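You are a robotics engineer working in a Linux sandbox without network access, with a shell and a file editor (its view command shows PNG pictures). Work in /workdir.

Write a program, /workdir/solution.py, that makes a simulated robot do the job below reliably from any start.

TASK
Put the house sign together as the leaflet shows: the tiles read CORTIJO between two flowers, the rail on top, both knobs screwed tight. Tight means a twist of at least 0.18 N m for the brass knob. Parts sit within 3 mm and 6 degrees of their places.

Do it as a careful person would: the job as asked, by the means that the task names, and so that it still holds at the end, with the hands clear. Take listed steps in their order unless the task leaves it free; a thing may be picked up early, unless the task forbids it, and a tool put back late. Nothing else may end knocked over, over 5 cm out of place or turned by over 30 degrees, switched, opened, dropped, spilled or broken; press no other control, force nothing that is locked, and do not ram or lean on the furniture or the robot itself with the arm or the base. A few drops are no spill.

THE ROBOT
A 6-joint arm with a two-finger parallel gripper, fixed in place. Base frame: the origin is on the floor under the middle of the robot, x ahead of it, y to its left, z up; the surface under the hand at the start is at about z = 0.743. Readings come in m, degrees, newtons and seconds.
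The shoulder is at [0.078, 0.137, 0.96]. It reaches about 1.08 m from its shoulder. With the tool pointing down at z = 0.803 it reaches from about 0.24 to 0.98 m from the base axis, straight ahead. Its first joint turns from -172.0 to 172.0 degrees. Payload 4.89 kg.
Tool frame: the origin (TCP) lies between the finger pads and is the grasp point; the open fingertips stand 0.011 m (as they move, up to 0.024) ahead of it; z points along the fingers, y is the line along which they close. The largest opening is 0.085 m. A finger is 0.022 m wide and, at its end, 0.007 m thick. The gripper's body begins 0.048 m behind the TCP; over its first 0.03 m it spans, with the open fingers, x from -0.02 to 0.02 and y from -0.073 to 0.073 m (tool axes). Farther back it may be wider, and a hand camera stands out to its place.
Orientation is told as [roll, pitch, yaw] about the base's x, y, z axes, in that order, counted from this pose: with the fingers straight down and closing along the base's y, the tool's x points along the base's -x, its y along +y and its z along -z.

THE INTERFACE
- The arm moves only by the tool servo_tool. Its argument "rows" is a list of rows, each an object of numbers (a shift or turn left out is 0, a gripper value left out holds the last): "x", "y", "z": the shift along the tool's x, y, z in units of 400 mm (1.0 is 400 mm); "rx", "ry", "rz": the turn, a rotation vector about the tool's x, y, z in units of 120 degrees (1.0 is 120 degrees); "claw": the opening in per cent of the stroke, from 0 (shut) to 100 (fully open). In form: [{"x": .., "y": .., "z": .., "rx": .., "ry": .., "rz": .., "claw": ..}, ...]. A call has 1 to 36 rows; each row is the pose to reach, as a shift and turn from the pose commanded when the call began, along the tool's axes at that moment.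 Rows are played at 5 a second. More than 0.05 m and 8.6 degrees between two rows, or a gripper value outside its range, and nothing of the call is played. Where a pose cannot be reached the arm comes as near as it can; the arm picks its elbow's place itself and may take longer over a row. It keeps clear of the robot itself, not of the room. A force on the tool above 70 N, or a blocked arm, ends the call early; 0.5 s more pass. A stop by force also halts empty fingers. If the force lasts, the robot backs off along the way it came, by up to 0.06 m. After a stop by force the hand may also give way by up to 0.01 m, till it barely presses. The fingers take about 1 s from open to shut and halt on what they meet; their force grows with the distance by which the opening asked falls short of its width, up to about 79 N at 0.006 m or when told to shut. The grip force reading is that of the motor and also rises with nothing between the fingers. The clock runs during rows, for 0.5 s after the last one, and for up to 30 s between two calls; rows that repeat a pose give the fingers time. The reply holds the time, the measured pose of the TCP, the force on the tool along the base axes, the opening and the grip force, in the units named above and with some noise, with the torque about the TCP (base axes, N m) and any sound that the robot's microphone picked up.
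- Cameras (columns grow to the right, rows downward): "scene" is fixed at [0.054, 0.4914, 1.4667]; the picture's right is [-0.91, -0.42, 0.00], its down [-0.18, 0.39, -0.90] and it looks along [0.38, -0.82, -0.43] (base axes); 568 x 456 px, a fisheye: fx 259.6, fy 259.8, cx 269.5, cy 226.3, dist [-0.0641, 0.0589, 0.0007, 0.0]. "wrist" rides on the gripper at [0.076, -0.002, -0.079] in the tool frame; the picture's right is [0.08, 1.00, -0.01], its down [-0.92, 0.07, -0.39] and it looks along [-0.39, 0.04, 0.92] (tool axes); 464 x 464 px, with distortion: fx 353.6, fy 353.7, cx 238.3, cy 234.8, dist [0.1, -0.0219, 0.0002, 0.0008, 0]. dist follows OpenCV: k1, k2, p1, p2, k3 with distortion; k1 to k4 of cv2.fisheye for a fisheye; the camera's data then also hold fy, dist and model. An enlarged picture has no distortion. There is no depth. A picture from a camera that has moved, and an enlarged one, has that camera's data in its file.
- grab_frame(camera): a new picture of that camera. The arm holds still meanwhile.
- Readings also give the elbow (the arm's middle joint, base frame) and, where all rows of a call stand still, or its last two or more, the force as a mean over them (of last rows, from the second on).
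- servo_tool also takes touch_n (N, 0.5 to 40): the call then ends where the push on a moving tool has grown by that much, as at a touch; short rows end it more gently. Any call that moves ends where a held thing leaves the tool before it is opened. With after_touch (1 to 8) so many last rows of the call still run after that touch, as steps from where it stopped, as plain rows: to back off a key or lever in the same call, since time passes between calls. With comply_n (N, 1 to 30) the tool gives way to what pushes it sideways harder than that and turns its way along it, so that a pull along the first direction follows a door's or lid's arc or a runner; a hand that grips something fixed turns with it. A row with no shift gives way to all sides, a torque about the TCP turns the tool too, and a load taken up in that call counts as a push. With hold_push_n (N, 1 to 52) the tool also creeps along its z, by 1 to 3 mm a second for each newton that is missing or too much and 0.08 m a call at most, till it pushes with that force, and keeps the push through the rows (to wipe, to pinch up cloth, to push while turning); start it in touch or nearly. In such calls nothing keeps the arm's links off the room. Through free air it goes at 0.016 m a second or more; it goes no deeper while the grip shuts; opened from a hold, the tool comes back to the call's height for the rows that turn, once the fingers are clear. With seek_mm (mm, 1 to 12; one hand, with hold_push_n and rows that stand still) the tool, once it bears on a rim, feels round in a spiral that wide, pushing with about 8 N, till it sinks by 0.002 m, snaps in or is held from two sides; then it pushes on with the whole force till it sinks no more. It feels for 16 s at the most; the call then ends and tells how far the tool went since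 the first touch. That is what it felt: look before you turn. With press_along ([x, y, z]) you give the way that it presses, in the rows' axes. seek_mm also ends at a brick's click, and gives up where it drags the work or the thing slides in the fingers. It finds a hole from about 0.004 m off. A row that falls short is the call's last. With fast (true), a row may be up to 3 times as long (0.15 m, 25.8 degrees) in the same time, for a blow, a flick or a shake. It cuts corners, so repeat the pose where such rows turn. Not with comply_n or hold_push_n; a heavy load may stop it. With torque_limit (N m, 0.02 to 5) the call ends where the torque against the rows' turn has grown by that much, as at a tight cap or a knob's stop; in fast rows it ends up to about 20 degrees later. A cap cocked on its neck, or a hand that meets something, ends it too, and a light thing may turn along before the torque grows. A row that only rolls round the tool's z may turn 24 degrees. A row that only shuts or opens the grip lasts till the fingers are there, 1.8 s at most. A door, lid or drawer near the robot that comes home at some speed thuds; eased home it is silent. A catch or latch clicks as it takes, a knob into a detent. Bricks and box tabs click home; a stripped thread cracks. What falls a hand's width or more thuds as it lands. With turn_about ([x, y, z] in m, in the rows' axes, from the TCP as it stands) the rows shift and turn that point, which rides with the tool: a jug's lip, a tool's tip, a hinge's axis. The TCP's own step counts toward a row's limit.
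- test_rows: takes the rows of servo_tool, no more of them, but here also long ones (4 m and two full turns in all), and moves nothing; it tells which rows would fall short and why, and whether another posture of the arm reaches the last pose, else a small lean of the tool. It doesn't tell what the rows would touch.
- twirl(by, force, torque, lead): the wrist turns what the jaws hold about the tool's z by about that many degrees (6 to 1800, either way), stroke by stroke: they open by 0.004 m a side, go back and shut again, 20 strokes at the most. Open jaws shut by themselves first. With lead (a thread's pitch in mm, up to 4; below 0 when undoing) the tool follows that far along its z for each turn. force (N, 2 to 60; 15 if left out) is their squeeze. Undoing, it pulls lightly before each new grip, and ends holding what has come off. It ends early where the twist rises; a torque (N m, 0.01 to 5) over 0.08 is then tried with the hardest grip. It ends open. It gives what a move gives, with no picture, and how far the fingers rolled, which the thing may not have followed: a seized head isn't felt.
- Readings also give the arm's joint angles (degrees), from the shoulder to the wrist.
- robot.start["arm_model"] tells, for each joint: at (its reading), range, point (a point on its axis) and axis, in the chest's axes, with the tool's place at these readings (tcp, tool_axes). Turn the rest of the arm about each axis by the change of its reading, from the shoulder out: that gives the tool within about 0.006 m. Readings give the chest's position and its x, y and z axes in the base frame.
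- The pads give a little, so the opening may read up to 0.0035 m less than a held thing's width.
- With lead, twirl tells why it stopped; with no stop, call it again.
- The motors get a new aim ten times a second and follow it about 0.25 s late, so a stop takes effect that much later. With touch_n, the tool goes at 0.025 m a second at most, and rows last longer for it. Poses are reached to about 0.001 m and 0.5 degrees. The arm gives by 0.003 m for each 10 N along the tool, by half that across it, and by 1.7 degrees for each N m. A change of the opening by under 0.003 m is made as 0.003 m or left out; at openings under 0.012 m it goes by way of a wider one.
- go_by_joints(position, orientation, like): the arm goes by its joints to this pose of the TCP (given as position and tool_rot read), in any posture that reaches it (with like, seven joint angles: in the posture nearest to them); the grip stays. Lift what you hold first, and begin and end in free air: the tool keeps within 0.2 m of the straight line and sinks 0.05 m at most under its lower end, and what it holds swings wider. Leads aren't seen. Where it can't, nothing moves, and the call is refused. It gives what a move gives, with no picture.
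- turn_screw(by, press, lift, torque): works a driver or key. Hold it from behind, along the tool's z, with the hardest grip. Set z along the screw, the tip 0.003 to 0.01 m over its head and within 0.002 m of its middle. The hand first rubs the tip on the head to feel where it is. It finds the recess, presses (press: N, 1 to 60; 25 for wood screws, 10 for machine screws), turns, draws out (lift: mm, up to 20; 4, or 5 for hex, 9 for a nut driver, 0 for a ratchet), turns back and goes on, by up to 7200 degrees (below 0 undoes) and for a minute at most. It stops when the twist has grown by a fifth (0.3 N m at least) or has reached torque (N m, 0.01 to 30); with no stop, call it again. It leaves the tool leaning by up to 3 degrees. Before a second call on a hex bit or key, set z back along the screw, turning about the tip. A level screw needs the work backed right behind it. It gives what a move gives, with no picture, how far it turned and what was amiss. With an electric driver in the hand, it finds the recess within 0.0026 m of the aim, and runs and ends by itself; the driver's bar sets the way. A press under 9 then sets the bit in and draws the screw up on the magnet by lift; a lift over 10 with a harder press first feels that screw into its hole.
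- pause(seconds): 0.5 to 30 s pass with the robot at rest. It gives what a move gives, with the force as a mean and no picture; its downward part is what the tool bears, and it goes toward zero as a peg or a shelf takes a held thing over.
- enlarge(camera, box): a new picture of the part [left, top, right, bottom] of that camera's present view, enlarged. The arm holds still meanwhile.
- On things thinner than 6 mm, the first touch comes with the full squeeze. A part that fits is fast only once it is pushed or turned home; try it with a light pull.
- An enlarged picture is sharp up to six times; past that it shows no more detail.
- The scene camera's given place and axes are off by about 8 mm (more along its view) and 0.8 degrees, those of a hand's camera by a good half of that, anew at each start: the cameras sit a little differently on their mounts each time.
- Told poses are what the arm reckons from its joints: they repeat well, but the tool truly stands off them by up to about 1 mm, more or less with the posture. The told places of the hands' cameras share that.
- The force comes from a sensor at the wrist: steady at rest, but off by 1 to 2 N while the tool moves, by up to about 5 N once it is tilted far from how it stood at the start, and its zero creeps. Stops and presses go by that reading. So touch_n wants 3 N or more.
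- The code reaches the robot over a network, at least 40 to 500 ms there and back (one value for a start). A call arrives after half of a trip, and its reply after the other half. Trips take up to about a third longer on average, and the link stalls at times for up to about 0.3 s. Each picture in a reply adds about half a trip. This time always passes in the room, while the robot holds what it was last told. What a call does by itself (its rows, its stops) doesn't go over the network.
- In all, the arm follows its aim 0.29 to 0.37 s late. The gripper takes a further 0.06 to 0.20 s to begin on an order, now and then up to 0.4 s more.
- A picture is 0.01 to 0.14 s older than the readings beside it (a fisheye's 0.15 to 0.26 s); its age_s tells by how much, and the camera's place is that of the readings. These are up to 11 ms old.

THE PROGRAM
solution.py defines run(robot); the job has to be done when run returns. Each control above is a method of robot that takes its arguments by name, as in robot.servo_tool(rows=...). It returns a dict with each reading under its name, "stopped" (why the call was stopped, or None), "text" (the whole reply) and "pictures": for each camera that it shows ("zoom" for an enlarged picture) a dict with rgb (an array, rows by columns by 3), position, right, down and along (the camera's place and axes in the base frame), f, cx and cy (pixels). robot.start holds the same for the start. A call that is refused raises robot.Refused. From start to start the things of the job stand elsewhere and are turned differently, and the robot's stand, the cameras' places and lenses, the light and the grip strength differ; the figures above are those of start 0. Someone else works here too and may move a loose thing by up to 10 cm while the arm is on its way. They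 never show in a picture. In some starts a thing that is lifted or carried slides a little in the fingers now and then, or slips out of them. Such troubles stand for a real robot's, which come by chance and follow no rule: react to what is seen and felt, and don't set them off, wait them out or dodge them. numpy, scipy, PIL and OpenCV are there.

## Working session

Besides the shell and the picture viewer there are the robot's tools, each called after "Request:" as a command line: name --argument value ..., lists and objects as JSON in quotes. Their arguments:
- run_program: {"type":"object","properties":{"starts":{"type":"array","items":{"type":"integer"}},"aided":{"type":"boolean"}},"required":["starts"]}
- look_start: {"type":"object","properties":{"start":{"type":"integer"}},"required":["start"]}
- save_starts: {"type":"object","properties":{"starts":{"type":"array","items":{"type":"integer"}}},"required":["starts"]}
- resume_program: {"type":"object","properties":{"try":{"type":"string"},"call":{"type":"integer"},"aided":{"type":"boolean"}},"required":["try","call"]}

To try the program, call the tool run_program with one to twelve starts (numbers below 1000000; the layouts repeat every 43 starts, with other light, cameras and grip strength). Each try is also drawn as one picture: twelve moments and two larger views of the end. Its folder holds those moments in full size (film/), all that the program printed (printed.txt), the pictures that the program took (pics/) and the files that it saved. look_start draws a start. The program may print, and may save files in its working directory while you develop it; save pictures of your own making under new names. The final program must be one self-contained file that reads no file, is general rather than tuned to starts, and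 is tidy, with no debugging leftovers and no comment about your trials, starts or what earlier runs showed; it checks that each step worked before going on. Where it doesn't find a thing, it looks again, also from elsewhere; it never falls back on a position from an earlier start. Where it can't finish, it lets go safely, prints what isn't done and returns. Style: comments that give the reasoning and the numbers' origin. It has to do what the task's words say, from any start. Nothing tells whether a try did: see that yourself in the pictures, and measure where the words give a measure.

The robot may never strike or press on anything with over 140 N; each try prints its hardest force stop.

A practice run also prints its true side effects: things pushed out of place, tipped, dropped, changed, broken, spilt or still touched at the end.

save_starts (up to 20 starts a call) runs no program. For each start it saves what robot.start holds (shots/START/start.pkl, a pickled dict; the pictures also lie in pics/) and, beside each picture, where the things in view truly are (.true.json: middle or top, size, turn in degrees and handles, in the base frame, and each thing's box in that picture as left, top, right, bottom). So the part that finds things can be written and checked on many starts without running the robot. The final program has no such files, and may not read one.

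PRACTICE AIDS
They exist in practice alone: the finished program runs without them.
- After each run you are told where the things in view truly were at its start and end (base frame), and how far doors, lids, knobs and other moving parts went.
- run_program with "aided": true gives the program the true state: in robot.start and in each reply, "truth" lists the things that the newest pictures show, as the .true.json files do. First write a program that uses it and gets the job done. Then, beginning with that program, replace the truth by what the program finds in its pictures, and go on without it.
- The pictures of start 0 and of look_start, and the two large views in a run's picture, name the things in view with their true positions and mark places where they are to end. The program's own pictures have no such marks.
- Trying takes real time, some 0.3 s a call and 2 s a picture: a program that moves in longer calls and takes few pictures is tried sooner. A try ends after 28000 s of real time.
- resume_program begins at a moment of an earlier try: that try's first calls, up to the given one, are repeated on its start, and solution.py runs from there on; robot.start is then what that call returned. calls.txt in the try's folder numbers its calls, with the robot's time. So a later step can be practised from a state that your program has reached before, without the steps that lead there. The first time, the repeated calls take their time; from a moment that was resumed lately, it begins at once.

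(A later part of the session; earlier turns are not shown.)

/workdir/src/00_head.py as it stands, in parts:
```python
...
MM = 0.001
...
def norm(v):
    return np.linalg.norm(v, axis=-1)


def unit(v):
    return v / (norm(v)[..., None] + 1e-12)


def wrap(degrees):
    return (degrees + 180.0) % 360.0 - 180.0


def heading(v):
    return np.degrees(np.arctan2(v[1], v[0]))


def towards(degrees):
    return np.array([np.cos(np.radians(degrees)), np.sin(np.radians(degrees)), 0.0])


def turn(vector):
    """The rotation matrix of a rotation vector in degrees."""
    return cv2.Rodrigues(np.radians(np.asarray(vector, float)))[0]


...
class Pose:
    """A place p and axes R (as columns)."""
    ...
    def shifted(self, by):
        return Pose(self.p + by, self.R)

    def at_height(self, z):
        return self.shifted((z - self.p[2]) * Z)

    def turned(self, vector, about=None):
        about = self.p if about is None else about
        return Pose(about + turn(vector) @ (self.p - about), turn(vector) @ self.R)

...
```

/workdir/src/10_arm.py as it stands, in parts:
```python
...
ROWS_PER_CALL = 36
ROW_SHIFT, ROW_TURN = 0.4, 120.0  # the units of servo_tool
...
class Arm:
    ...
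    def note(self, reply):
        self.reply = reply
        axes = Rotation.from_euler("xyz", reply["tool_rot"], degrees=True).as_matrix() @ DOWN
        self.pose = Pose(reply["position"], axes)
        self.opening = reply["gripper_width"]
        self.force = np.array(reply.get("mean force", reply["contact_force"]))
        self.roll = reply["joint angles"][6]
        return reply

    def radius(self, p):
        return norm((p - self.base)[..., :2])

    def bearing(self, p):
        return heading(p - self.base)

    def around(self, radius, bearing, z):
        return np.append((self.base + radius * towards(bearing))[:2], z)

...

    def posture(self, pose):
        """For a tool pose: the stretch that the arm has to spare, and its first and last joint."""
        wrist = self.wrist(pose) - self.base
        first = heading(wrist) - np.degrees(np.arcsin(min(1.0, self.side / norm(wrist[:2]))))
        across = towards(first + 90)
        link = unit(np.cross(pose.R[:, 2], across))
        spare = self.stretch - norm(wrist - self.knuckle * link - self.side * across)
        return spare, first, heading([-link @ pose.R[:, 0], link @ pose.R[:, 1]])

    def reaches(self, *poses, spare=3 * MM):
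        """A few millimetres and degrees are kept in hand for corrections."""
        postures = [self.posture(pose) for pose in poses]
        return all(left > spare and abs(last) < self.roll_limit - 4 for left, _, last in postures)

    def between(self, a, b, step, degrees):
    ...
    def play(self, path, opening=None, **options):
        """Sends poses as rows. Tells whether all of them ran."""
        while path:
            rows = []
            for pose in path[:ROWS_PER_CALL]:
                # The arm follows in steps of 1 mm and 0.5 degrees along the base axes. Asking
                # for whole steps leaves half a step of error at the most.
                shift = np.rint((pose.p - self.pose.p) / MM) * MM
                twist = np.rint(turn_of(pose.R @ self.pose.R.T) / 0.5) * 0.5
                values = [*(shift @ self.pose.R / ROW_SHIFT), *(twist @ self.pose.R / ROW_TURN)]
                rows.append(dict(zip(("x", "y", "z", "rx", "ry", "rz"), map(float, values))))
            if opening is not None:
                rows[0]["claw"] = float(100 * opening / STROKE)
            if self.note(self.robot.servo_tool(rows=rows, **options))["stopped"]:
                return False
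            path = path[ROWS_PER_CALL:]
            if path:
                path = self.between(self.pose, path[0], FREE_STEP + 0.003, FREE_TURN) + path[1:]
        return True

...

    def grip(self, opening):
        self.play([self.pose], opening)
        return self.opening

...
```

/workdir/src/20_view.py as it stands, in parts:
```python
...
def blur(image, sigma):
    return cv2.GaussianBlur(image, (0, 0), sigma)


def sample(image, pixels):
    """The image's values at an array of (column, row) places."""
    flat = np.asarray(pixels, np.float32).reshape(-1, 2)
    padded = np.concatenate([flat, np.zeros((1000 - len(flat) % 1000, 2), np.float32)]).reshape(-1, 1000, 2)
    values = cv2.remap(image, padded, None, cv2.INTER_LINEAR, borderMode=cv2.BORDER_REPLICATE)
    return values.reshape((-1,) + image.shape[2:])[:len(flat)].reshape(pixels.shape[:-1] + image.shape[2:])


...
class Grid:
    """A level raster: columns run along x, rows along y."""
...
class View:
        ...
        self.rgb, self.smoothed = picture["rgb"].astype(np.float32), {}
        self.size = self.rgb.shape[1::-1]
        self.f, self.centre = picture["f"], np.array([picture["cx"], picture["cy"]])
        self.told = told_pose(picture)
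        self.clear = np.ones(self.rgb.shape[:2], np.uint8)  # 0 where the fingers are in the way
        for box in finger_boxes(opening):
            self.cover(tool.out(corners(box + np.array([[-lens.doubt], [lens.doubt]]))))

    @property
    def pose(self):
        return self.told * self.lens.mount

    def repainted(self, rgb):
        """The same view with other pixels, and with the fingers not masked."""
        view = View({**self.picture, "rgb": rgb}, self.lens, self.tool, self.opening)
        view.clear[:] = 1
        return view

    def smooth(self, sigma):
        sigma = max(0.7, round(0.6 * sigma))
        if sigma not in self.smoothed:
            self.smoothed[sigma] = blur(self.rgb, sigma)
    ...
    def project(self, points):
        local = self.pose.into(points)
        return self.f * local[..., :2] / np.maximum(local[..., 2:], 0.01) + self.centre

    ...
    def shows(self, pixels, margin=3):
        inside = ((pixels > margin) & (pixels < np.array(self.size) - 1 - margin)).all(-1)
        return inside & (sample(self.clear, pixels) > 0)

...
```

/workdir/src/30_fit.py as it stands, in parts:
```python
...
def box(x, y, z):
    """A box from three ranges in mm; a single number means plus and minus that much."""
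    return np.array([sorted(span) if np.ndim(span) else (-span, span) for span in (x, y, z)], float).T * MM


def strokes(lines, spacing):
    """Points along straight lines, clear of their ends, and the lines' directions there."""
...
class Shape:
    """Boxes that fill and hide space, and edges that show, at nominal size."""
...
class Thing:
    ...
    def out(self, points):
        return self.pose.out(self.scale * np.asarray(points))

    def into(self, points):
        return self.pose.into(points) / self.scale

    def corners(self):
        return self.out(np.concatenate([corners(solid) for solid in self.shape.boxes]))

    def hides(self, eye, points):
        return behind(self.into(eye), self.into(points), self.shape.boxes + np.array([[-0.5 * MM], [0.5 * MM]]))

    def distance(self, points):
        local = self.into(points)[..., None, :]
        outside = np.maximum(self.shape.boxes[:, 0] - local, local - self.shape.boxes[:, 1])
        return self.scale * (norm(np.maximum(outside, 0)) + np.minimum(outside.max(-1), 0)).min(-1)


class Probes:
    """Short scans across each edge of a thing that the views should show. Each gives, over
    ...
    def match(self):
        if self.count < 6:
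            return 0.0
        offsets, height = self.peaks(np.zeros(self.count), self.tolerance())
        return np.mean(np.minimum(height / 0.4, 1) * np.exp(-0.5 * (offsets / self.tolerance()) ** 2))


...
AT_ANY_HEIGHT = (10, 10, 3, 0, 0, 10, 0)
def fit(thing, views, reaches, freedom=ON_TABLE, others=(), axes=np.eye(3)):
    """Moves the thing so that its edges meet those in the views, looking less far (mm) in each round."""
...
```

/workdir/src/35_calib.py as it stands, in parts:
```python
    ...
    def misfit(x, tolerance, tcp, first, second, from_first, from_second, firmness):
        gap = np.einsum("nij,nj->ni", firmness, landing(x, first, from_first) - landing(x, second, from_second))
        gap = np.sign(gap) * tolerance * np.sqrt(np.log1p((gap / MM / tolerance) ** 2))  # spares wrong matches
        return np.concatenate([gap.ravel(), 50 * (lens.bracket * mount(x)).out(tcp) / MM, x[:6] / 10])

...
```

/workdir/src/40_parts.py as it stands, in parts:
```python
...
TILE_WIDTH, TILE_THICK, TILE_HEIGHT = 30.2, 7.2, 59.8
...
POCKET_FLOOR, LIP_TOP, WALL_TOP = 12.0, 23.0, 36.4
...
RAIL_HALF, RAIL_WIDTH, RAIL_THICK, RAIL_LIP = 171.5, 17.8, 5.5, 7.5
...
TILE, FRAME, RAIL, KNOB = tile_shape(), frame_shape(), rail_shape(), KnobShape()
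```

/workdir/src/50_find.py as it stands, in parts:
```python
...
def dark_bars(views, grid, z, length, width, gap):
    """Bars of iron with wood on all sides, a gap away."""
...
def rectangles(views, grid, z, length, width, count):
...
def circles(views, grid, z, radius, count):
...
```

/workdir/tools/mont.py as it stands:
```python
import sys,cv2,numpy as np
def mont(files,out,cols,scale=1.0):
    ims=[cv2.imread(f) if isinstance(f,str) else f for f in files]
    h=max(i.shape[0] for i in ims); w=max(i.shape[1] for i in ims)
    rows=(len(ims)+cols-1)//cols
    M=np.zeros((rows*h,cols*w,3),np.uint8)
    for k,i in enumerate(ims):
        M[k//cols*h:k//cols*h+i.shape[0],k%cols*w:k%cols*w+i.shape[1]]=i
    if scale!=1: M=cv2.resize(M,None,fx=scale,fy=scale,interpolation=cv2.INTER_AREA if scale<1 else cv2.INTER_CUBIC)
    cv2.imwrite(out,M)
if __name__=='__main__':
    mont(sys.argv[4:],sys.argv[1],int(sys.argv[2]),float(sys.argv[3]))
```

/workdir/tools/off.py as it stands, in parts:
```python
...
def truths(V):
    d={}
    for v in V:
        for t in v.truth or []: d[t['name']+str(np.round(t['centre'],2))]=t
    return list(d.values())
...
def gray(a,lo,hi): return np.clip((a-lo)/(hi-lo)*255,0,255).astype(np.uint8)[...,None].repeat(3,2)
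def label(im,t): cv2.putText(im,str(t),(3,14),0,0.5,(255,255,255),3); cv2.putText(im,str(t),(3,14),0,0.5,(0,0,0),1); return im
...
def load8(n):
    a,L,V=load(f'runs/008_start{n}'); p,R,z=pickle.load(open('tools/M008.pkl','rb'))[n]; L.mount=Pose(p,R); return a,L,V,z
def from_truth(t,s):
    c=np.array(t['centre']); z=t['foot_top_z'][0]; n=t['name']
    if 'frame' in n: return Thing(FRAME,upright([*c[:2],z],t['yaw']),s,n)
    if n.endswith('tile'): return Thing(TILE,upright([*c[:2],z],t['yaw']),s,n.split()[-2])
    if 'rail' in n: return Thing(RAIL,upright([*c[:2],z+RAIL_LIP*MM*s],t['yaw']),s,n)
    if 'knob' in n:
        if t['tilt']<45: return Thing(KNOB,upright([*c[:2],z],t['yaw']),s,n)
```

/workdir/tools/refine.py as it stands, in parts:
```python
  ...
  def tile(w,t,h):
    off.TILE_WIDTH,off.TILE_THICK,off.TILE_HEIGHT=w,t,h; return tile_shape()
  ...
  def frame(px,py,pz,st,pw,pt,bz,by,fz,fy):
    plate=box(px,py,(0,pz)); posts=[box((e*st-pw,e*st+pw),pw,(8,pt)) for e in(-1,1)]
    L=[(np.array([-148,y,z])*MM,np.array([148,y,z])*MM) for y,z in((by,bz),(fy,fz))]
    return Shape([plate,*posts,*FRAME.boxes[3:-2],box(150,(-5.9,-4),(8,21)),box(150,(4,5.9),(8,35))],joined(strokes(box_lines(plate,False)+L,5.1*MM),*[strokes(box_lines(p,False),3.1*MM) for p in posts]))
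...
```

View /tmp/m.png

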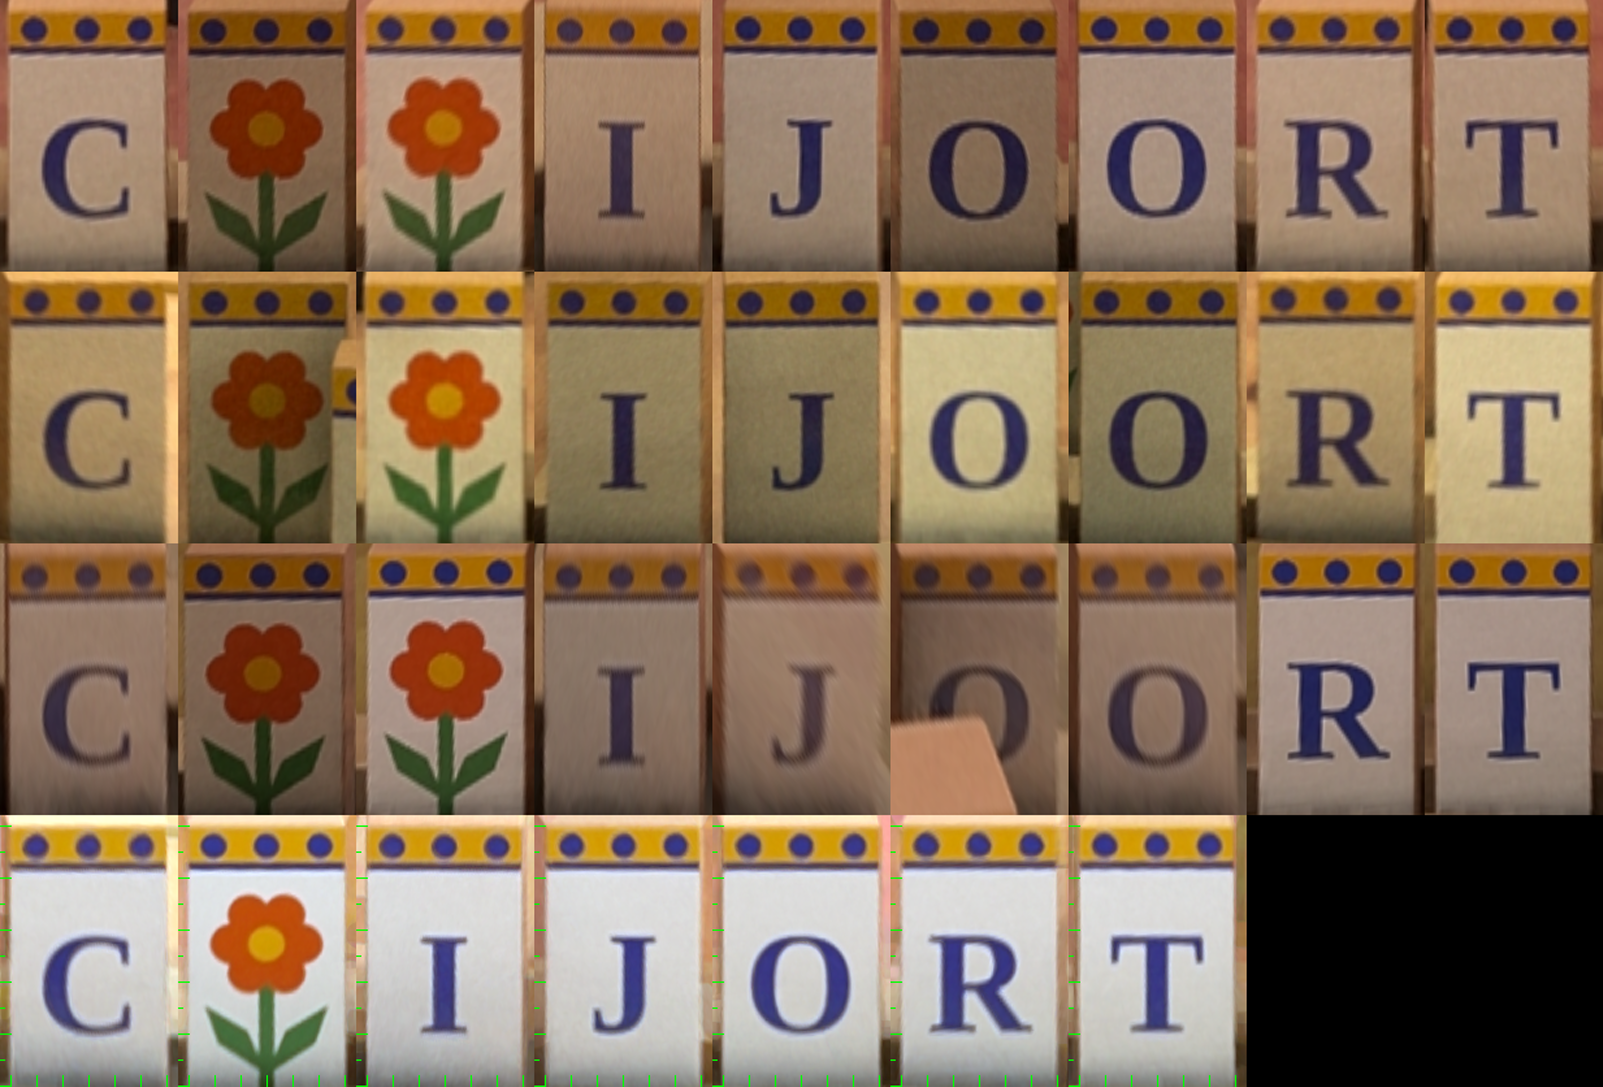

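```bash
cd /workdir && cat > src/55_read.py <<'E'
# ---------------------------------------------------------------- reading the tiles

FLOWER = "flower"
SIGN = [FLOWER, *"CORTIJO", FLOWER]

# The glaze as brush strokes, traced from enlarged pictures: the width, then x and z along it (mm).
LEFT_BOW = (3.8, -4.5, 36, -6.7, 33, -7.3, 29.5, -6.7, 26, -4.5, 23)
RIGHT_BOW = (3.8, 4.5, 36, 6.7, 33, 7.3, 29.5, 6.7, 26, 4.5, 23)
STEM, FOOT_SERIF = (4.2, 0, 36.8, 0, 22.2), (1.1, -4.3, 20.9, 4.3, 20.9)
BRUSH_STROKES = {
    "C": [LEFT_BOW, (1.6, 7.3, 34, 7.3, 37.3, 2, 38.2, -4, 37), (1.6, 7.5, 25, 7.5, 21.8, 2, 20.7, -4, 22)],
    "O": [LEFT_BOW, RIGHT_BOW, (1.4, -4, 37.2, 0, 38.2, 4, 37.2), (1.4, -4, 21.8, 0, 20.7, 4, 21.8)],
    "R": [(4.2, -5, 36.8, -5, 22.2), (3.8, 3, 36.3, 4.7, 33.5, 2, 29, 6, 22.3), (1.2, -9, 38, 2, 38),
          (1.4, -4, 28.9, 2, 28.9), (1.1, -9, 20.9, -1, 20.9), (1.1, 5, 20.9, 9.3, 20.9)],
    "T": [STEM, FOOT_SERIF, (1.5, -8.2, 34.3, -8, 38, 8, 38, 8.2, 34.3)],
    "I": [STEM, FOOT_SERIF, (1.1, -4.2, 38.1, 4.2, 38.1)],
    "J": [(4.2, 1.7, 36.8, 1.7, 25, 0.3, 23), (1.6, 0, 21, -5, 21.3, -5.2, 24.2), (1.1, -2.5, 38.1, 5.6, 38.1)],
    FLOWER: [(19.6, 0, 37.3, 0, 37.3), (2.6, 0, 28, 0, 10), (4.5, -9, 21.5, -3, 16, 3, 16, 9, 21.5)],
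}
FACE = np.stack(np.meshgrid(np.arange(-12, 12.1, 0.5), -TILE_THICK / 2, np.arange(18, 48.1, 0.5)), -1)[0] * MM


def paint(brush_strokes):
    """The glaze at the points of FACE, and 1 mm to the sides and 2 mm up and down for a slight misfit."""
    canvas = np.ones((265, 345), np.float32)  # in tenths of a mm, rows along x
    for width, *path in brush_strokes:
        points = np.rint((np.reshape(path, (-1, 2)) - (-13.2, 15.8))[:, ::-1] * 10).astype(np.int32)
        cv2.polylines(canvas, [points], False, 0, int(10 * width))
    return blur(canvas, 7)[2::5, 2::5].copy()


GLAZES = {name: paint(brush_strokes) for name, brush_strokes in BRUSH_STROKES.items()}


def face_shown(tile, eye, others):
    shown = np.full(FACE.shape[:2], tile.into(eye)[1] < 0)
    for other in others:
        if other is not tile and other.distance(tile.middle) < 0.15:
            shown &= ~other.hides(eye, tile.out(FACE))
    return shown


def read_face(tile, views, others):
    """What the face of the tile shows in the best view of it, or None if that isn't plain."""
    best, ratings = 0.0, {}
    for view in views:
        pixels = view.project(tile.out(FACE))
        shown = view.shows(pixels) & face_shown(tile, view.pose.p, others)
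        area = abs(np.linalg.det([pixels[-1, 0] - pixels[0, 0], pixels[0, -1] - pixels[0, 0]])) * shown.mean() ** 3
        if shown.mean() > 0.6 and area > max(best, 300):  # pixels; fewer blur the serifs away
            green = blur(np.log(sample(view.rgb, pixels)[..., 1] + 10), 0.8)  # blue and red glaze both lack green
            best, mask = area, shown.astype(np.uint8)
            ratings = {name: np.nan_to_num(cv2.matchTemplate(glaze, green, cv2.TM_CCOEFF_NORMED, mask=mask)).max()
                       for name, glaze in GLAZES.items()}
    if ratings:
        second, first = sorted(ratings, key=ratings.get)[-2:]
        read_face.last = (best, first, ratings[first], second, ratings[second])  # DEV
        if ratings[first] > 0.8 and 1 - ratings[second] > 1.5 * (1 - ratings[first]):
            return first
    return None


E
python3 - <<'E'
p='src/30_fit.py'; s=open(p).read()
s=s.replace("""    def corners(self):
        return self.out(np.conc""","""    @property
    def middle(self):
        return self.out(self.shape.boxes[0].mean(0))

    def corners(self):
        return self.out(np.conc""")
open(p,'w').write(s)
E
cat > /tmp/a.py <<'E'
import sys; sys.path.insert(0,'tools')
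from off import *
def walls(y0,y1,z):
    return Shape([FRAME.boxes[0],box(150,(-6,-4),(6,22)),box(150,(4,6),(6,35))],strokes([(np.array([-148,y,z])*MM,np.array([148,y,z])*MM) for y in (y0,y1)],8*MM))
for n in (0,2,4,6,10,16):
    a,L,V,z=load8(n); TT=truths(V); f=[t for t in TT if 'frame' in t['name']][0]; s=f['size'][0]/.385
    T=sorted([from_truth(t,s) for t in TT if t['name'].endswith('tile')],key=lambda t:t.name); H=[v for v in V if v.tag=='holder']; S=[v for v in V if v.tag=='survey']
    for t in T: t.pose=t.pose.shifted((z-f['foot_top_z'][0])*Z); fit(t,S,(3,1.5,1),AT_ANY_HEIGHT,T)
    print(n,'match',' '.join('%.2f'%t.match for t in T),'z',' '.join('%.1f'%((t.pose.p[2]-z)*1000) for t in T))
    for W in (S,H):
        o=[]; t0=time.time()
        for t in T:
            read_face.last=(0,'-',0,'-',0); r=read_face(t,W,T); l=read_face.last; read_face.last=(0,'-',0,'-',0); t.pose=t.pose.turned(180*Z); read_face(t,W,T); t.pose=t.pose.turned(180*Z)
            o.append('%s%s%s %d %.2f/%.2f b%.1f'%(t.name[0],'=' if r else '?',l[1][0],l[0],l[2],l[4],read_face.last[2]))
        print('   ','|'.join(o).replace('0.','.'),'%.1fs'%(time.time()-t0))
    F=from_truth(f,s); F.pose=F.pose.at_height(z); fit(F,S,(4,2,1),(10,10,0,0,0,10,.05))
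    print('    frame %.2f scale %.4f'%(F.match,F.scale/s),[['%.2f'%Probes(Thing(walls(*w),F.pose.turned(y*Z),F.scale),S,1.5*MM).match() for y in (0,180)] for w in ((6.4,6.4,36.4),(7,7,36.4),(5.5,7,36.4))])
E
python3 /tmp/a.py
```

```text
0 match 0.91 0.89 0.91 0.93 0.92 0.90 0.92 0.90 0.93 z 6.1 6.4 5.8 6.4 6.0 6.0 6.1 5.9 6.4
    c=C 489 .90/.72 b.0|f=f 309 .92/.35 b.3|f?- 0 .00/.00 b.0|i?- 0 .00/.00 b.4|j=J 340 .94/.85 b.4|o?- 0 .00/.00 b.3|o=O 321 .92/.68 b.3|r=R 549 .93/.57 b.0|t?T 429 .92/.90 b.0 0.5s
    c=C 1796 .94/.73 b.5|f=f 2430 .87/.31 b.4|f=f 1669 .88/.29 b.4|i=I 2724 .96/.84 b.3|j=J 2494 .96/.83 b.4|o=O 2573 .93/.73 b.3|o=O 2540 .93/.73 b.3|r=R 1741 .94/.56 b.4|t=T 1842 .97/.90 b.4 0.3s
    frame 0.87 scale 1.0022 [['0.87', '0.72'], ['0.72', '0.72'], ['0.74', '0.72']]
2 match 0.91 0.91 0.87 0.93 0.91 0.89 0.91 0.92 0.92 z 6.1 6.1 5.9 5.7 5.5 6.0 6.0 6.1 6.0
    c=C 351 .92/.72 b.0|f?- 0 .00/.00 b.0|f?- 0 .00/.00 b.0|i?- 0 .00/.00 b.0|j?- 0 .00/.00 b.0|o=O 405 .92/.69 b.3|o=O 404 .93/.70 b.3|r=R 606 .93/.56 b.0|t?T 481 .95/.92 b.3 0.4s
    c=C 1689 .94/.73 b.2|f=f 2587 .89/.33 b.4|f=f 2637 .88/.31 b.4|i=I 2760 .97/.87 b.1|j=J 2491 .96/.86 b.4|o=O 1695 .93/.73 b.3|o=O 1746 .93/.73 b.1|r=R 1629 .94/.57 b.3|t=T 1634 .96/.91 b.3 0.3s
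    frame 0.87 scale 1.0004 [['0.65', '0.59'], ['0.86', '0.61'], ['0.73', '0.57']]
4 match 0.88 0.91 0.89 0.89 0.90 0.91 0.91 0.92 0.91 z 5.5 5.1 5.5 5.1 5.5 5.4 5.0 4.8 5.5
    c?- 0 .00/.00 b.0|f?- 0 .00/.00 b.4|f?- 0 .00/.00 b.0|i=I 315 .96/.88 b.0|j?- 0 .00/.00 b.0|o?- 0 .00/.00 b.4|o?- 0 .00/.00 b.0|r=R 307 .92/.56 b.0|t?T 324 .93/.91 b.0 0.5s
    c=C 1846 .95/.73 b.6|f=f 2247 .88/.26 b.4|f=f 1681 .89/.27 b.4|i=I 2213 .97/.90 b.4|j=J 1636 .97/.68 b.4|o=O 1814 .94/.71 b.4|o=O 2166 .93/.73 b.4|r=R 1794 .93/.56 b.4|t=T 2217 .96/.89 b.6 0.3s
    frame 0.87 scale 1.0004 [['0.73', '0.45'], ['0.92', '0.48'], ['0.77', '0.46']]
6 match 0.87 0.90 0.88 0.91 0.89 0.87 0.88 0.85 0.89 z 6.1 5.7 5.8 6.2 5.6 5.7 5.5 5.5 5.8
    c=C 543 .90/.71 b.0|f?- 0 .00/.00 b.0|f=f 410 .92/.31 b.3|i?- 0 .00/.00 b.0|j=J 421 .94/.82 b.0|o=O 467 .92/.69 b.3|o=O 420 .91/.70 b.0|r=R 411 .93/.58 b.0|t?I 336 .92/.91 b.2 0.5s
    c=C 1901 .93/.73 b.2|f=f 2585 .88/.28 b.4|f=f 1915 .88/.29 b.4|i=I 2658 .96/.89 b.3|j=J 3380 .96/.76 b.4|o=O 1929 .94/.71 b.4|o=O 3227 .94/.72 b.3|r=R 1932 .94/.58 b.4|t=T 2052 .96/.92 b.2 0.3s
    frame 0.85 scale 1.0003 [['0.82', '0.54'], ['0.83', '0.45'], ['0.75', '0.55']]
10 match 0.89 0.91 0.89 0.92 0.88 0.89 0.90 0.93 0.93 z 4.8 4.8 4.6 4.8 4.5 5.1 4.9 4.7 4.8
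    c?- 0 .00/.00 b.4|f?- 0 .00/.00 b.0|f=f 302 .91/.31 b.0|i?- 0 .00/.00 b.3|j?- 0 .00/.00 b.0|o?- 0 .00/.00 b.5|o?- 0 .00/.00 b.5|r=R 347 .93/.58 b.0|t?- 0 .00/.00 b.0 0.5s
    c=C 1345 .93/.71 b.4|f=f 2430 .88/.30 b.2|f=f 2472 .87/.25 b.4|i=I 1589 .97/.85 b.3|j=J 924 .90/.82 b.4|o=O 529 .89/.72 b.4|o=O 1169 .92/.77 b.4|r=R 2527 .94/.57 b.4|t=T 2598 .96/.89 b.3 0.3s
    frame 0.88 scale 1.0001 [['0.81', '0.62'], ['0.73', '0.60'], ['0.74', '0.65']]
16 match 0.93 0.92 0.93 0.94 0.94 0.90 0.95 0.89 0.95 z 5.5 5.0 4.9 5.8 5.3 4.9 5.5 4.9 5.5
    c=C 313 .93/.69 b.0|f=f 393 .91/.31 b.0|f?- 0 .00/.00 b.4|i?- 0 .00/.00 b.0|j?- 0 .00/.00 b.3|o?- 0 .00/.00 b.3|o=O 325 .91/.74 b.0|r?- 0 .00/.00 b.0|t?T 325 .93/.91 b.4 0.5s
    c=C 1478 .93/.69 b.4|f=f 2216 .88/.32 b.3|f=f 2253 .87/.29 b.4|i=I 1211 .97/.86 b.4|j=J 1535 .97/.79 b.4|o=O 2236 .93/.74 b.3|o=O 1643 .93/.76 b.1|r=R 2277 .93/.57 b.2|t=T 1522 .96/.87 b.4 0.3s
    frame 0.90 scale 1.0006 [['0.73', '0.54'], ['0.88', '0.45'], ['0.87', '0.51']]
```

```bash
cd /workdir && sed -i 's/green = blur(np.log(sample(view.rgb, pixels)\[..., 1\] + 10), 0.8)/green = blur(sample(view.rgb, pixels)[..., 1], 0.8)/; s/max(best, 300)/max(best, 500)/' src/55_read.py && python3 /tmp/a.py | grep -o "[tij][=?][TIJ] [0-9]* [0-9./]*" | tr '\n' ' '; cat > /tmp/b.py <<'E'
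import sys; sys.path.insert(0,'tools')
from off import *
A=[];B=[];C=[]
for n in (0,2,4,6,10,16):
    a,L,V,z=load8(n); TT=truths(V); f=[t for t in TT if 'frame' in t['name']][0]; s=f['size'][0]/.385; S=[v for v in V if v.tag=='survey']
    F=from_truth(f,s); F.pose=F.pose.at_height(z); fit(F,S,(4,2,1),(10,10,0,0,0,10,.05))
    P=np.stack(np.meshgrid(np.arange(-130,131,6.),np.arange(-20,20.1,.5),np.arange(50,-.1,-.5),indexing='ij'),-1).transpose(0,2,1,3)*MM; E=[];I=[]
    for v in S:
        u=v.project(F.out(P)); ok=v.shows(u).all((1,2))
        if ok.sum()>8:
            im=np.log(sample(v.rgb,u[ok]).sum(-1).mean(0)+30); g=np.hypot(*np.gradient(im))*2; E.append(g/(g+.06)); e=F.into(v.pose.p); I.append((np.degrees(np.arctan2(e[1],e[2])),im))
    im=cv2.resize(gray(np.mean(E,0),0,.8),None,fx=3,fy=3)
    for y,zz in ((7,36.4),(-7,23),(-7,36.4)): cv2.circle(im,(int((y+20)*6+1),int((50-zz)*6+1)),2,(0,0,255),-1)
    A.append(label(im,len(E)))
    for lst,w in ((B,-35),(C,35)): an,im=min(I,key=lambda i:abs(i[0]-w)); lst.append(label(cv2.resize(gray(im,im.min(),im.min()+1.2),None,fx=3,fy=3),int(an)))
mont(A+B+C,'/tmp/m.png',6)
E
python3 /tmp/b.py
```

```text
i=I 2724 .94/.82 j=J 2494 .96/.83 t=T 1842 .97/.89 i=I 2760 .98/.86 j=J 2491 .96/.85 t=T 1634 .97/.90 i=I 2213 .97/.89 j=J 1636 .97/.69 t=T 2217 .96/.88 i=I 2658 .95/.88 j=J 3380 .94/.75 t=T 2052 .97/.90 i=I 1589 .96/.84 j=J 924 .87/.80 t=T 2598 .96/.88 i=I 1211 .96/.85 j=J 1535 .97/.79 t=T 1522 .95/.86 
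```

View /tmp/m.png

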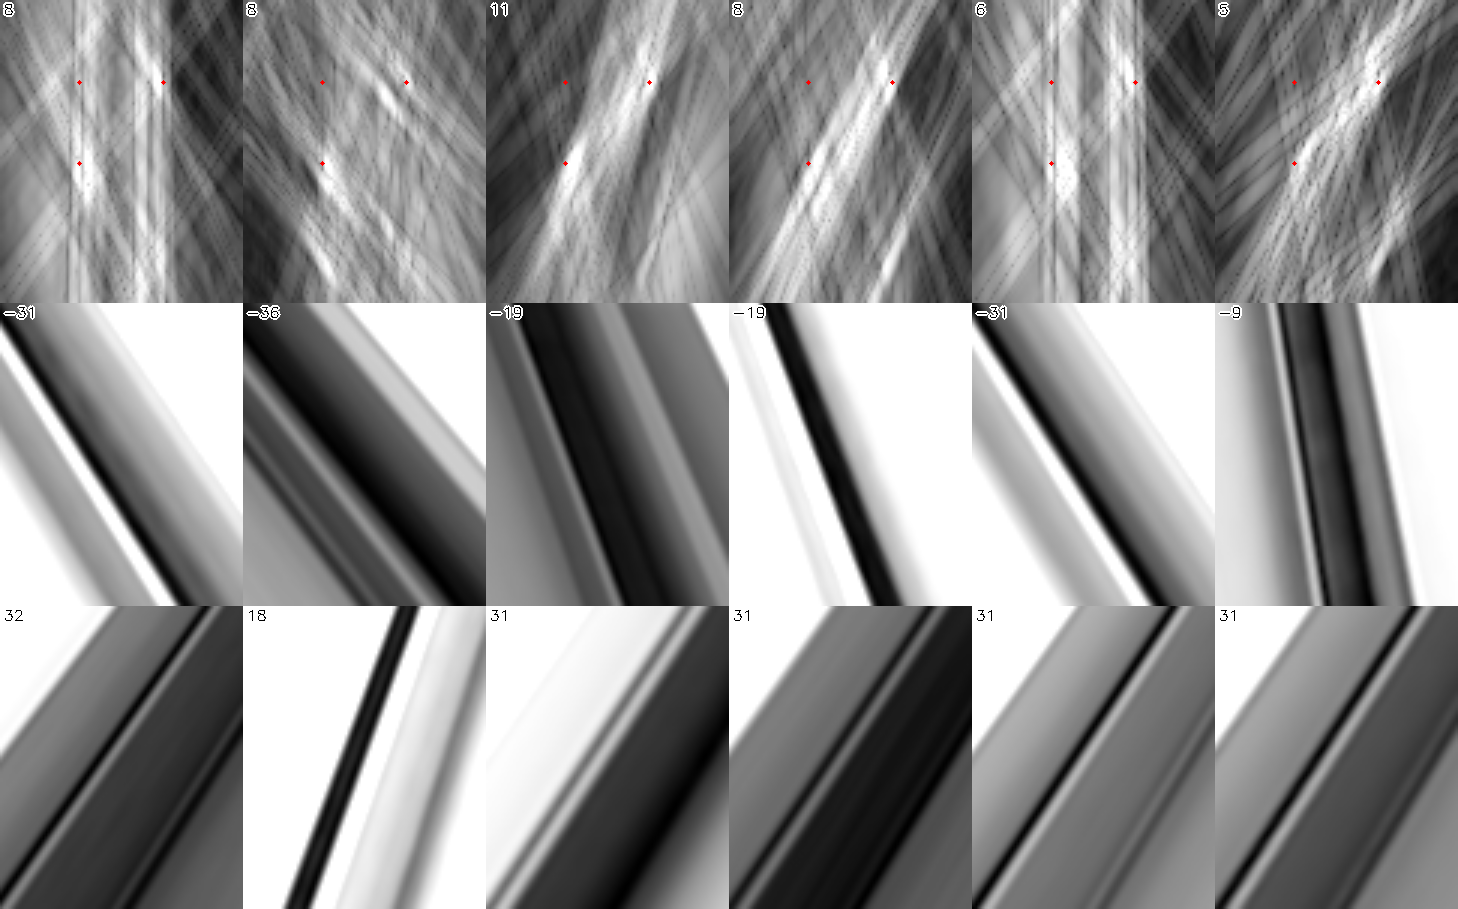

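```bash
cd /workdir && python3 - <<'E'
import re
p='src/10_arm.py'; s=open(p).read()
s=s.replace('''            if self.note(self.robot.servo_tool(rows=rows, **options))["stopped"]:
                return False
''','''            reply = self.note(self.robot.servo_tool(rows=rows, **options))
            if reply["stopped"] or "out of reach" in reply["text"]:
                return False
''')
s=s.replace('''    def grip(self, opening):''','''    def spin(self, by, rate=23.0, **options):
        """Rolls the hand round its own axis, rate degrees a row. Tells whether it got all the way."""
        count = int(np.clip(np.ceil(abs(by) / rate), 1, ROWS_PER_CALL))
        rows = [{"rz": float(by * (i + 1) / count / ROW_TURN)} for i in range(count)]
        return not self.note(self.robot.servo_tool(rows=rows, **options))["stopped"]

    def grip(self, opening):''')
s=s.replace('''        self.roll = reply["joint angles"][6]
''','''        self.torque = np.array(reply["torque"])
        self.roll = reply["joint angles"][6]
''')
s=s.replace('''    def posture(self, pose):
        """For a tool pose: the stretch that the arm has to spare, and its first and last joint."""
        wrist = self.wrist(pose) - self.base
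        first = heading(wrist) - np.degrees(np.arcsin(min(1.0, self.side / norm(wrist[:2]))))
        across = towards(first + 90)
        link = unit(np.cross(pose.R[:, 2], across))
        spare = self.stretch - norm(wrist - self.knuckle * link - self.side * across)
        return spare, first, heading([-link @ pose.R[:, 0], link @ pose.R[:, 1]])
''','''    def posture(self, pose):
        """For a tool pose: where the forearm ends, and the angles of the first and last joint."""
        wrist = self.wrist(pose)
        first = self.bearing(wrist) - np.degrees(np.arcsin(min(1.0, self.side / self.radius(wrist))))
        across = towards(first + 90)
        link = unit(np.cross(pose.R[:, 2], across))
        last = heading([-link @ pose.R[:, 0], link @ pose.R[:, 1]])
        return wrist - self.knuckle * link - self.side * across, first, last
''')
s=s.replace('''        postures = [self.posture(pose) for pose in poses]
        return all(left > spare and abs(last) < self.roll_limit - 4 for left, _, last in postures)
''','''        return all(norm(forearm - self.base) < self.stretch - spare and abs(last) < self.roll_limit - 5
                   for forearm, _, last in map(self.posture, poses))
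''').replace("spare=3 * MM","spare=6 * MM")
open(p,'w').write(s)

p='src/55_read.py'; s=open(p).read()
i=s.index("def face_shown")
s=s[:i]+'''def in_sight(eye, points, things):
    shown = np.ones(points.shape[:-1], bool)
    for thing in things:
        shown &= ~thing.hides(eye, points)
    return shown


def read_face(tile, views, neighbours):
    """What the best view shows on the tile's face: a name, BLANK, or None if it can't be told."""
    best, ratings, points = 500, {}, tile.out(FACE)  # fewer than 500 pixels blur the serifs away
    for view in views:
        pixels = view.project(points)
        area = abs(np.linalg.det([pixels[-1, 0] - pixels[0, 0], pixels[0, -1] - pixels[0, 0]]))
        if area > best and tile.into(view.pose.p)[1] < 0:
            shown = (view.shows(pixels) & in_sight(view.pose.p, points, neighbours)).astype(np.uint8)
            if shown.mean() > 0.6 and area * shown.mean() ** 3 > best:
                best = area * shown.mean() ** 3
                green = blur(sample(view.rgb, pixels)[..., 1], 0.8)  # blue and red glaze both lack green
                ratings = {name: np.nan_to_num(cv2.matchTemplate(glaze, green, cv2.TM_CCOEFF_NORMED, mask=shown)).max()
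                           for name, glaze in GLAZES.items()}
    if not ratings:
        return None
    second, first = sorted(ratings, key=ratings.get)[-2:]
    if ratings[first] > 0.8 and 1 - ratings[second] > 1.5 * (1 - ratings[first]):
        return first
    return BLANK if ratings[first] < 0.55 else None


def wall_evidence(frame, view):
    """Above 0 if the frame's tall wall is at its back, as supposed. Seen from 18 to 38 degrees to
    one side, the wall's top makes an edge, and its mirror image lies against plain iron."""
    eye = frame.into(view.pose.p) - WALL_TOP * MM * Z
    along, across = np.meshgrid(np.arange(-130, 131, 4), np.linspace(-2.5, 2.5, 11), indexing="ij")
    pixels = np.array([view.project(frame.out(np.dstack([along, y + across, WALL_TOP + 0 * along]) * MM))
                       for y in (6.4, -6.4)])
    shown = view.shows(pixels).all((0, 2))
    if shown.sum() < 15 or not 18 < abs(heading(eye[:0:-1])) < 38:
        return 0.0
    back, front = np.log(sample(view.rgb, pixels[:, shown]).sum(-1).mean(1) + 30).std(1)
    return np.log((back + 0.01) / (front + 0.01))


'''
s=s.replace('FLOWER = "flower"','FLOWER, BLANK = "flower", "blank"')
open(p,'w').write(s)
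E
cat > /tmp/a.py <<'E'
import sys; sys.path.insert(0,'tools')
from off import *
for n in (0,2,4,6,10,16):
    a,L,V,z=load8(n); TT=truths(V); f=[t for t in TT if 'frame' in t['name']][0]; s=f['size'][0]/.385; az=a.bearing(np.array(f['centre']))
    S=[v for v in V if v.tag=='survey']; c=a.around(0.76,az+5,0); t0=time.time()
    p=dark_bars(S,Grid(c,0.66,0.004),z+0.006,0.33,0.06,0.04)[0][1].at_height(z)
    Fs=[fit(Thing(FRAME,p,k),S,(12,6,3,1.5),(15,15,0,0,0,5,.04)) for k in (.92,.97,1.03,1.09)]; F=max(Fs,key=lambda t:t.match)
    if abs(wrap(F.pose.yaw-f['yaw']))>90: F.pose=F.pose.turned(180*Z)
    print(n,'frame',['%.2f %.3f'%(t.match,t.scale/s) for t in Fs],'%.1fs'%(time.time()-t0),[round(float(e),1) for e in (wall_evidence(F,v) for v in S) if e])
    print('  rail',['%.2f'%fit(Thing(RAIL,p.at_height(z+RAIL_LIP*MM*s),s),S,(12,5,2,1.2),(15,15,0,0,0,5,0),[F]).match for _,p in dark_bars(S,Grid(c,0.7,0.003),z+0.013,0.343*s,0.016,0.014)])
    P=np.array([t['centre'][:2] for t in TT if t['name'].endswith('tile')]); t0=time.time()
    C=[fit(Thing(TILE,p.at_height(z+.0056),s),S,(3,1.5,1),AT_ANY_HEIGHT,[F]) for _,p in rectangles(S,Grid(c,0.6,0.00125),z+0.0056+0.0598*s,0.0302*s,0.0072*s,22) if F.distance(p.p)>.01]
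    print('  tile',' '.join('%.2f%s'%(t.match,'' if norm(P-t.pose.p[:2]).min()<.004 else 'x') for t in C),'%.1fs'%(time.time()-t0))
    P=np.array([t['centre'][:2] for t in TT if 'knob' in t['name']]); t0=time.time(); C=[]
    for _,p in circles(S,Grid(c,0.6,0.00125),z+0.014*s,0.013*s,6):
        st=[p.at_height(z)]+[Pose(p.at_height(z+.0124*s).p-.013*s*towards(y),turn(y*Z)@turn(90*Y)) for y in range(0,360,45)]
        C.append(max((fit(Thing(KNOB,q,s),S,(4,2)) for q in st),key=lambda t:t.match))
    print('  knob',' '.join('%.2f%s%s'%(t.match,'L' if t.pose.R[2,2]<.5 else 'U','' if norm(P-t.out([0,0,.0165])[:2]).min()<.004 else 'x') for t in C),'%.1fs'%(time.time()-t0))
E
python3 /tmp/a.py
```

```text
0 frame ['0.70 0.969', '0.78 0.980', '0.87 1.002', '0.87 1.002'] 1.1s [1.2, 1.9, 0.8, 2.2, 1.0]
  rail ['0.88', '0.70', '0.55']
  tile 0.92 0.91 0.93 0.89 0.90 0.89 0.92 0.90 0.90 0.72x 0.81x 0.74x 0.79x 0.70x 0.76x 0.75x 0.83x 0.71x 0.74x 0.78x 0.71x 0.74x 2.7s
  knob 0.79U 0.81U 0.60Lx 0.63Lx 0.62Lx 0.62Ux 4.5s
2 frame ['0.67 0.845', '0.75 0.991', '0.85 1.001', '0.85 1.000'] 1.0s [-0.6, -0.6, 3.1]
  rail ['0.92', '0.63', '0.67']
  tile 0.91 0.91 0.91 0.89 0.91 0.91 0.89 0.78x 0.91 0.84x 0.86 0.71x 0.85x 0.72x 0.70x 0.70x 0.68x 0.76x 0.84x 0.73x 0.78x 0.71x 2.6s
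  knob 0.78U 0.63Lx 0.66L 0.58Ux 0.59Lx 0.58Lx 4.3s
4 frame ['0.87 1.000', '0.87 1.000', '0.67 1.030', '0.59 1.067'] 0.9s [2.4, 2.7, 3.2, 1.9, 3.0]
  rail ['0.91', '0.81', '0.70']
  tile 0.91 0.91 0.88 0.91 0.91 0.92 0.89 0.89 0.90 0.72x 0.74x 0.71x 0.61x 0.70x 0.66x 0.69x 0.66x 0.69x 0.73x 0.68x 0.57x 0.67x 2.0s
  knob 0.84U 0.82U 0.57Lx 0.61Ux 0.63Lx 0.63Lx 4.1s
6 frame ['0.60 0.934', '0.73 0.989', '0.86 1.000', '0.82 1.002'] 0.9s [2.1, 1.7, 1.9, 1.8, 0.1]
  rail ['0.92', '0.49', '0.67']
  tile 0.87 0.89 0.89 0.87 0.89 0.85 0.82x 0.68x 0.80x 0.74x 0.86x 0.62x 0.87 0.80x 0.88 0.63x 0.69x 0.59x 0.63x 0.76x 0.81x 0.55x 2.4s
  knob 0.58Lx 0.77U 0.58Lx 0.58Ux 0.50Lx 0.61Lx 3.7s
10 frame ['0.88 1.000', '0.88 1.000', '0.63 1.048', '0.60 1.076'] 0.9s [0.7, 0.3, 2.1, 1.2]
  rail ['0.86', '0.48', '0.52']
  tile 0.91 0.88 0.88 0.88 0.91 0.89 0.91 0.93 0.88 0.67x 0.68x 0.72x 0.69x 0.78x 0.79x 0.72x 0.62x 0.81x 0.76x 0.77x 0.73x 0.78x 2.5s
  knob 0.80U 0.79U 0.64Lx 0.62Lx 0.60Lx 0.62Lx 4.8s
16 frame ['0.90 1.001', '0.90 1.001', '0.90 1.001', '0.72 1.033'] 1.0s [2.0, 2.4]
  rail ['0.93', '0.48', '0.48']
  tile 0.94 0.95 0.94 0.91 0.92 0.94 0.88 0.93 0.87 0.79x 0.82x 0.90x 0.84x 0.71x 0.70x 0.69x 0.86x 0.71x 0.78x 0.86x 0.71x 0.73x 2.5s
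  knob 0.81U 0.61Lx 0.61Lx 0.66L 0.58Lx 0.59Lx 4.7s
```

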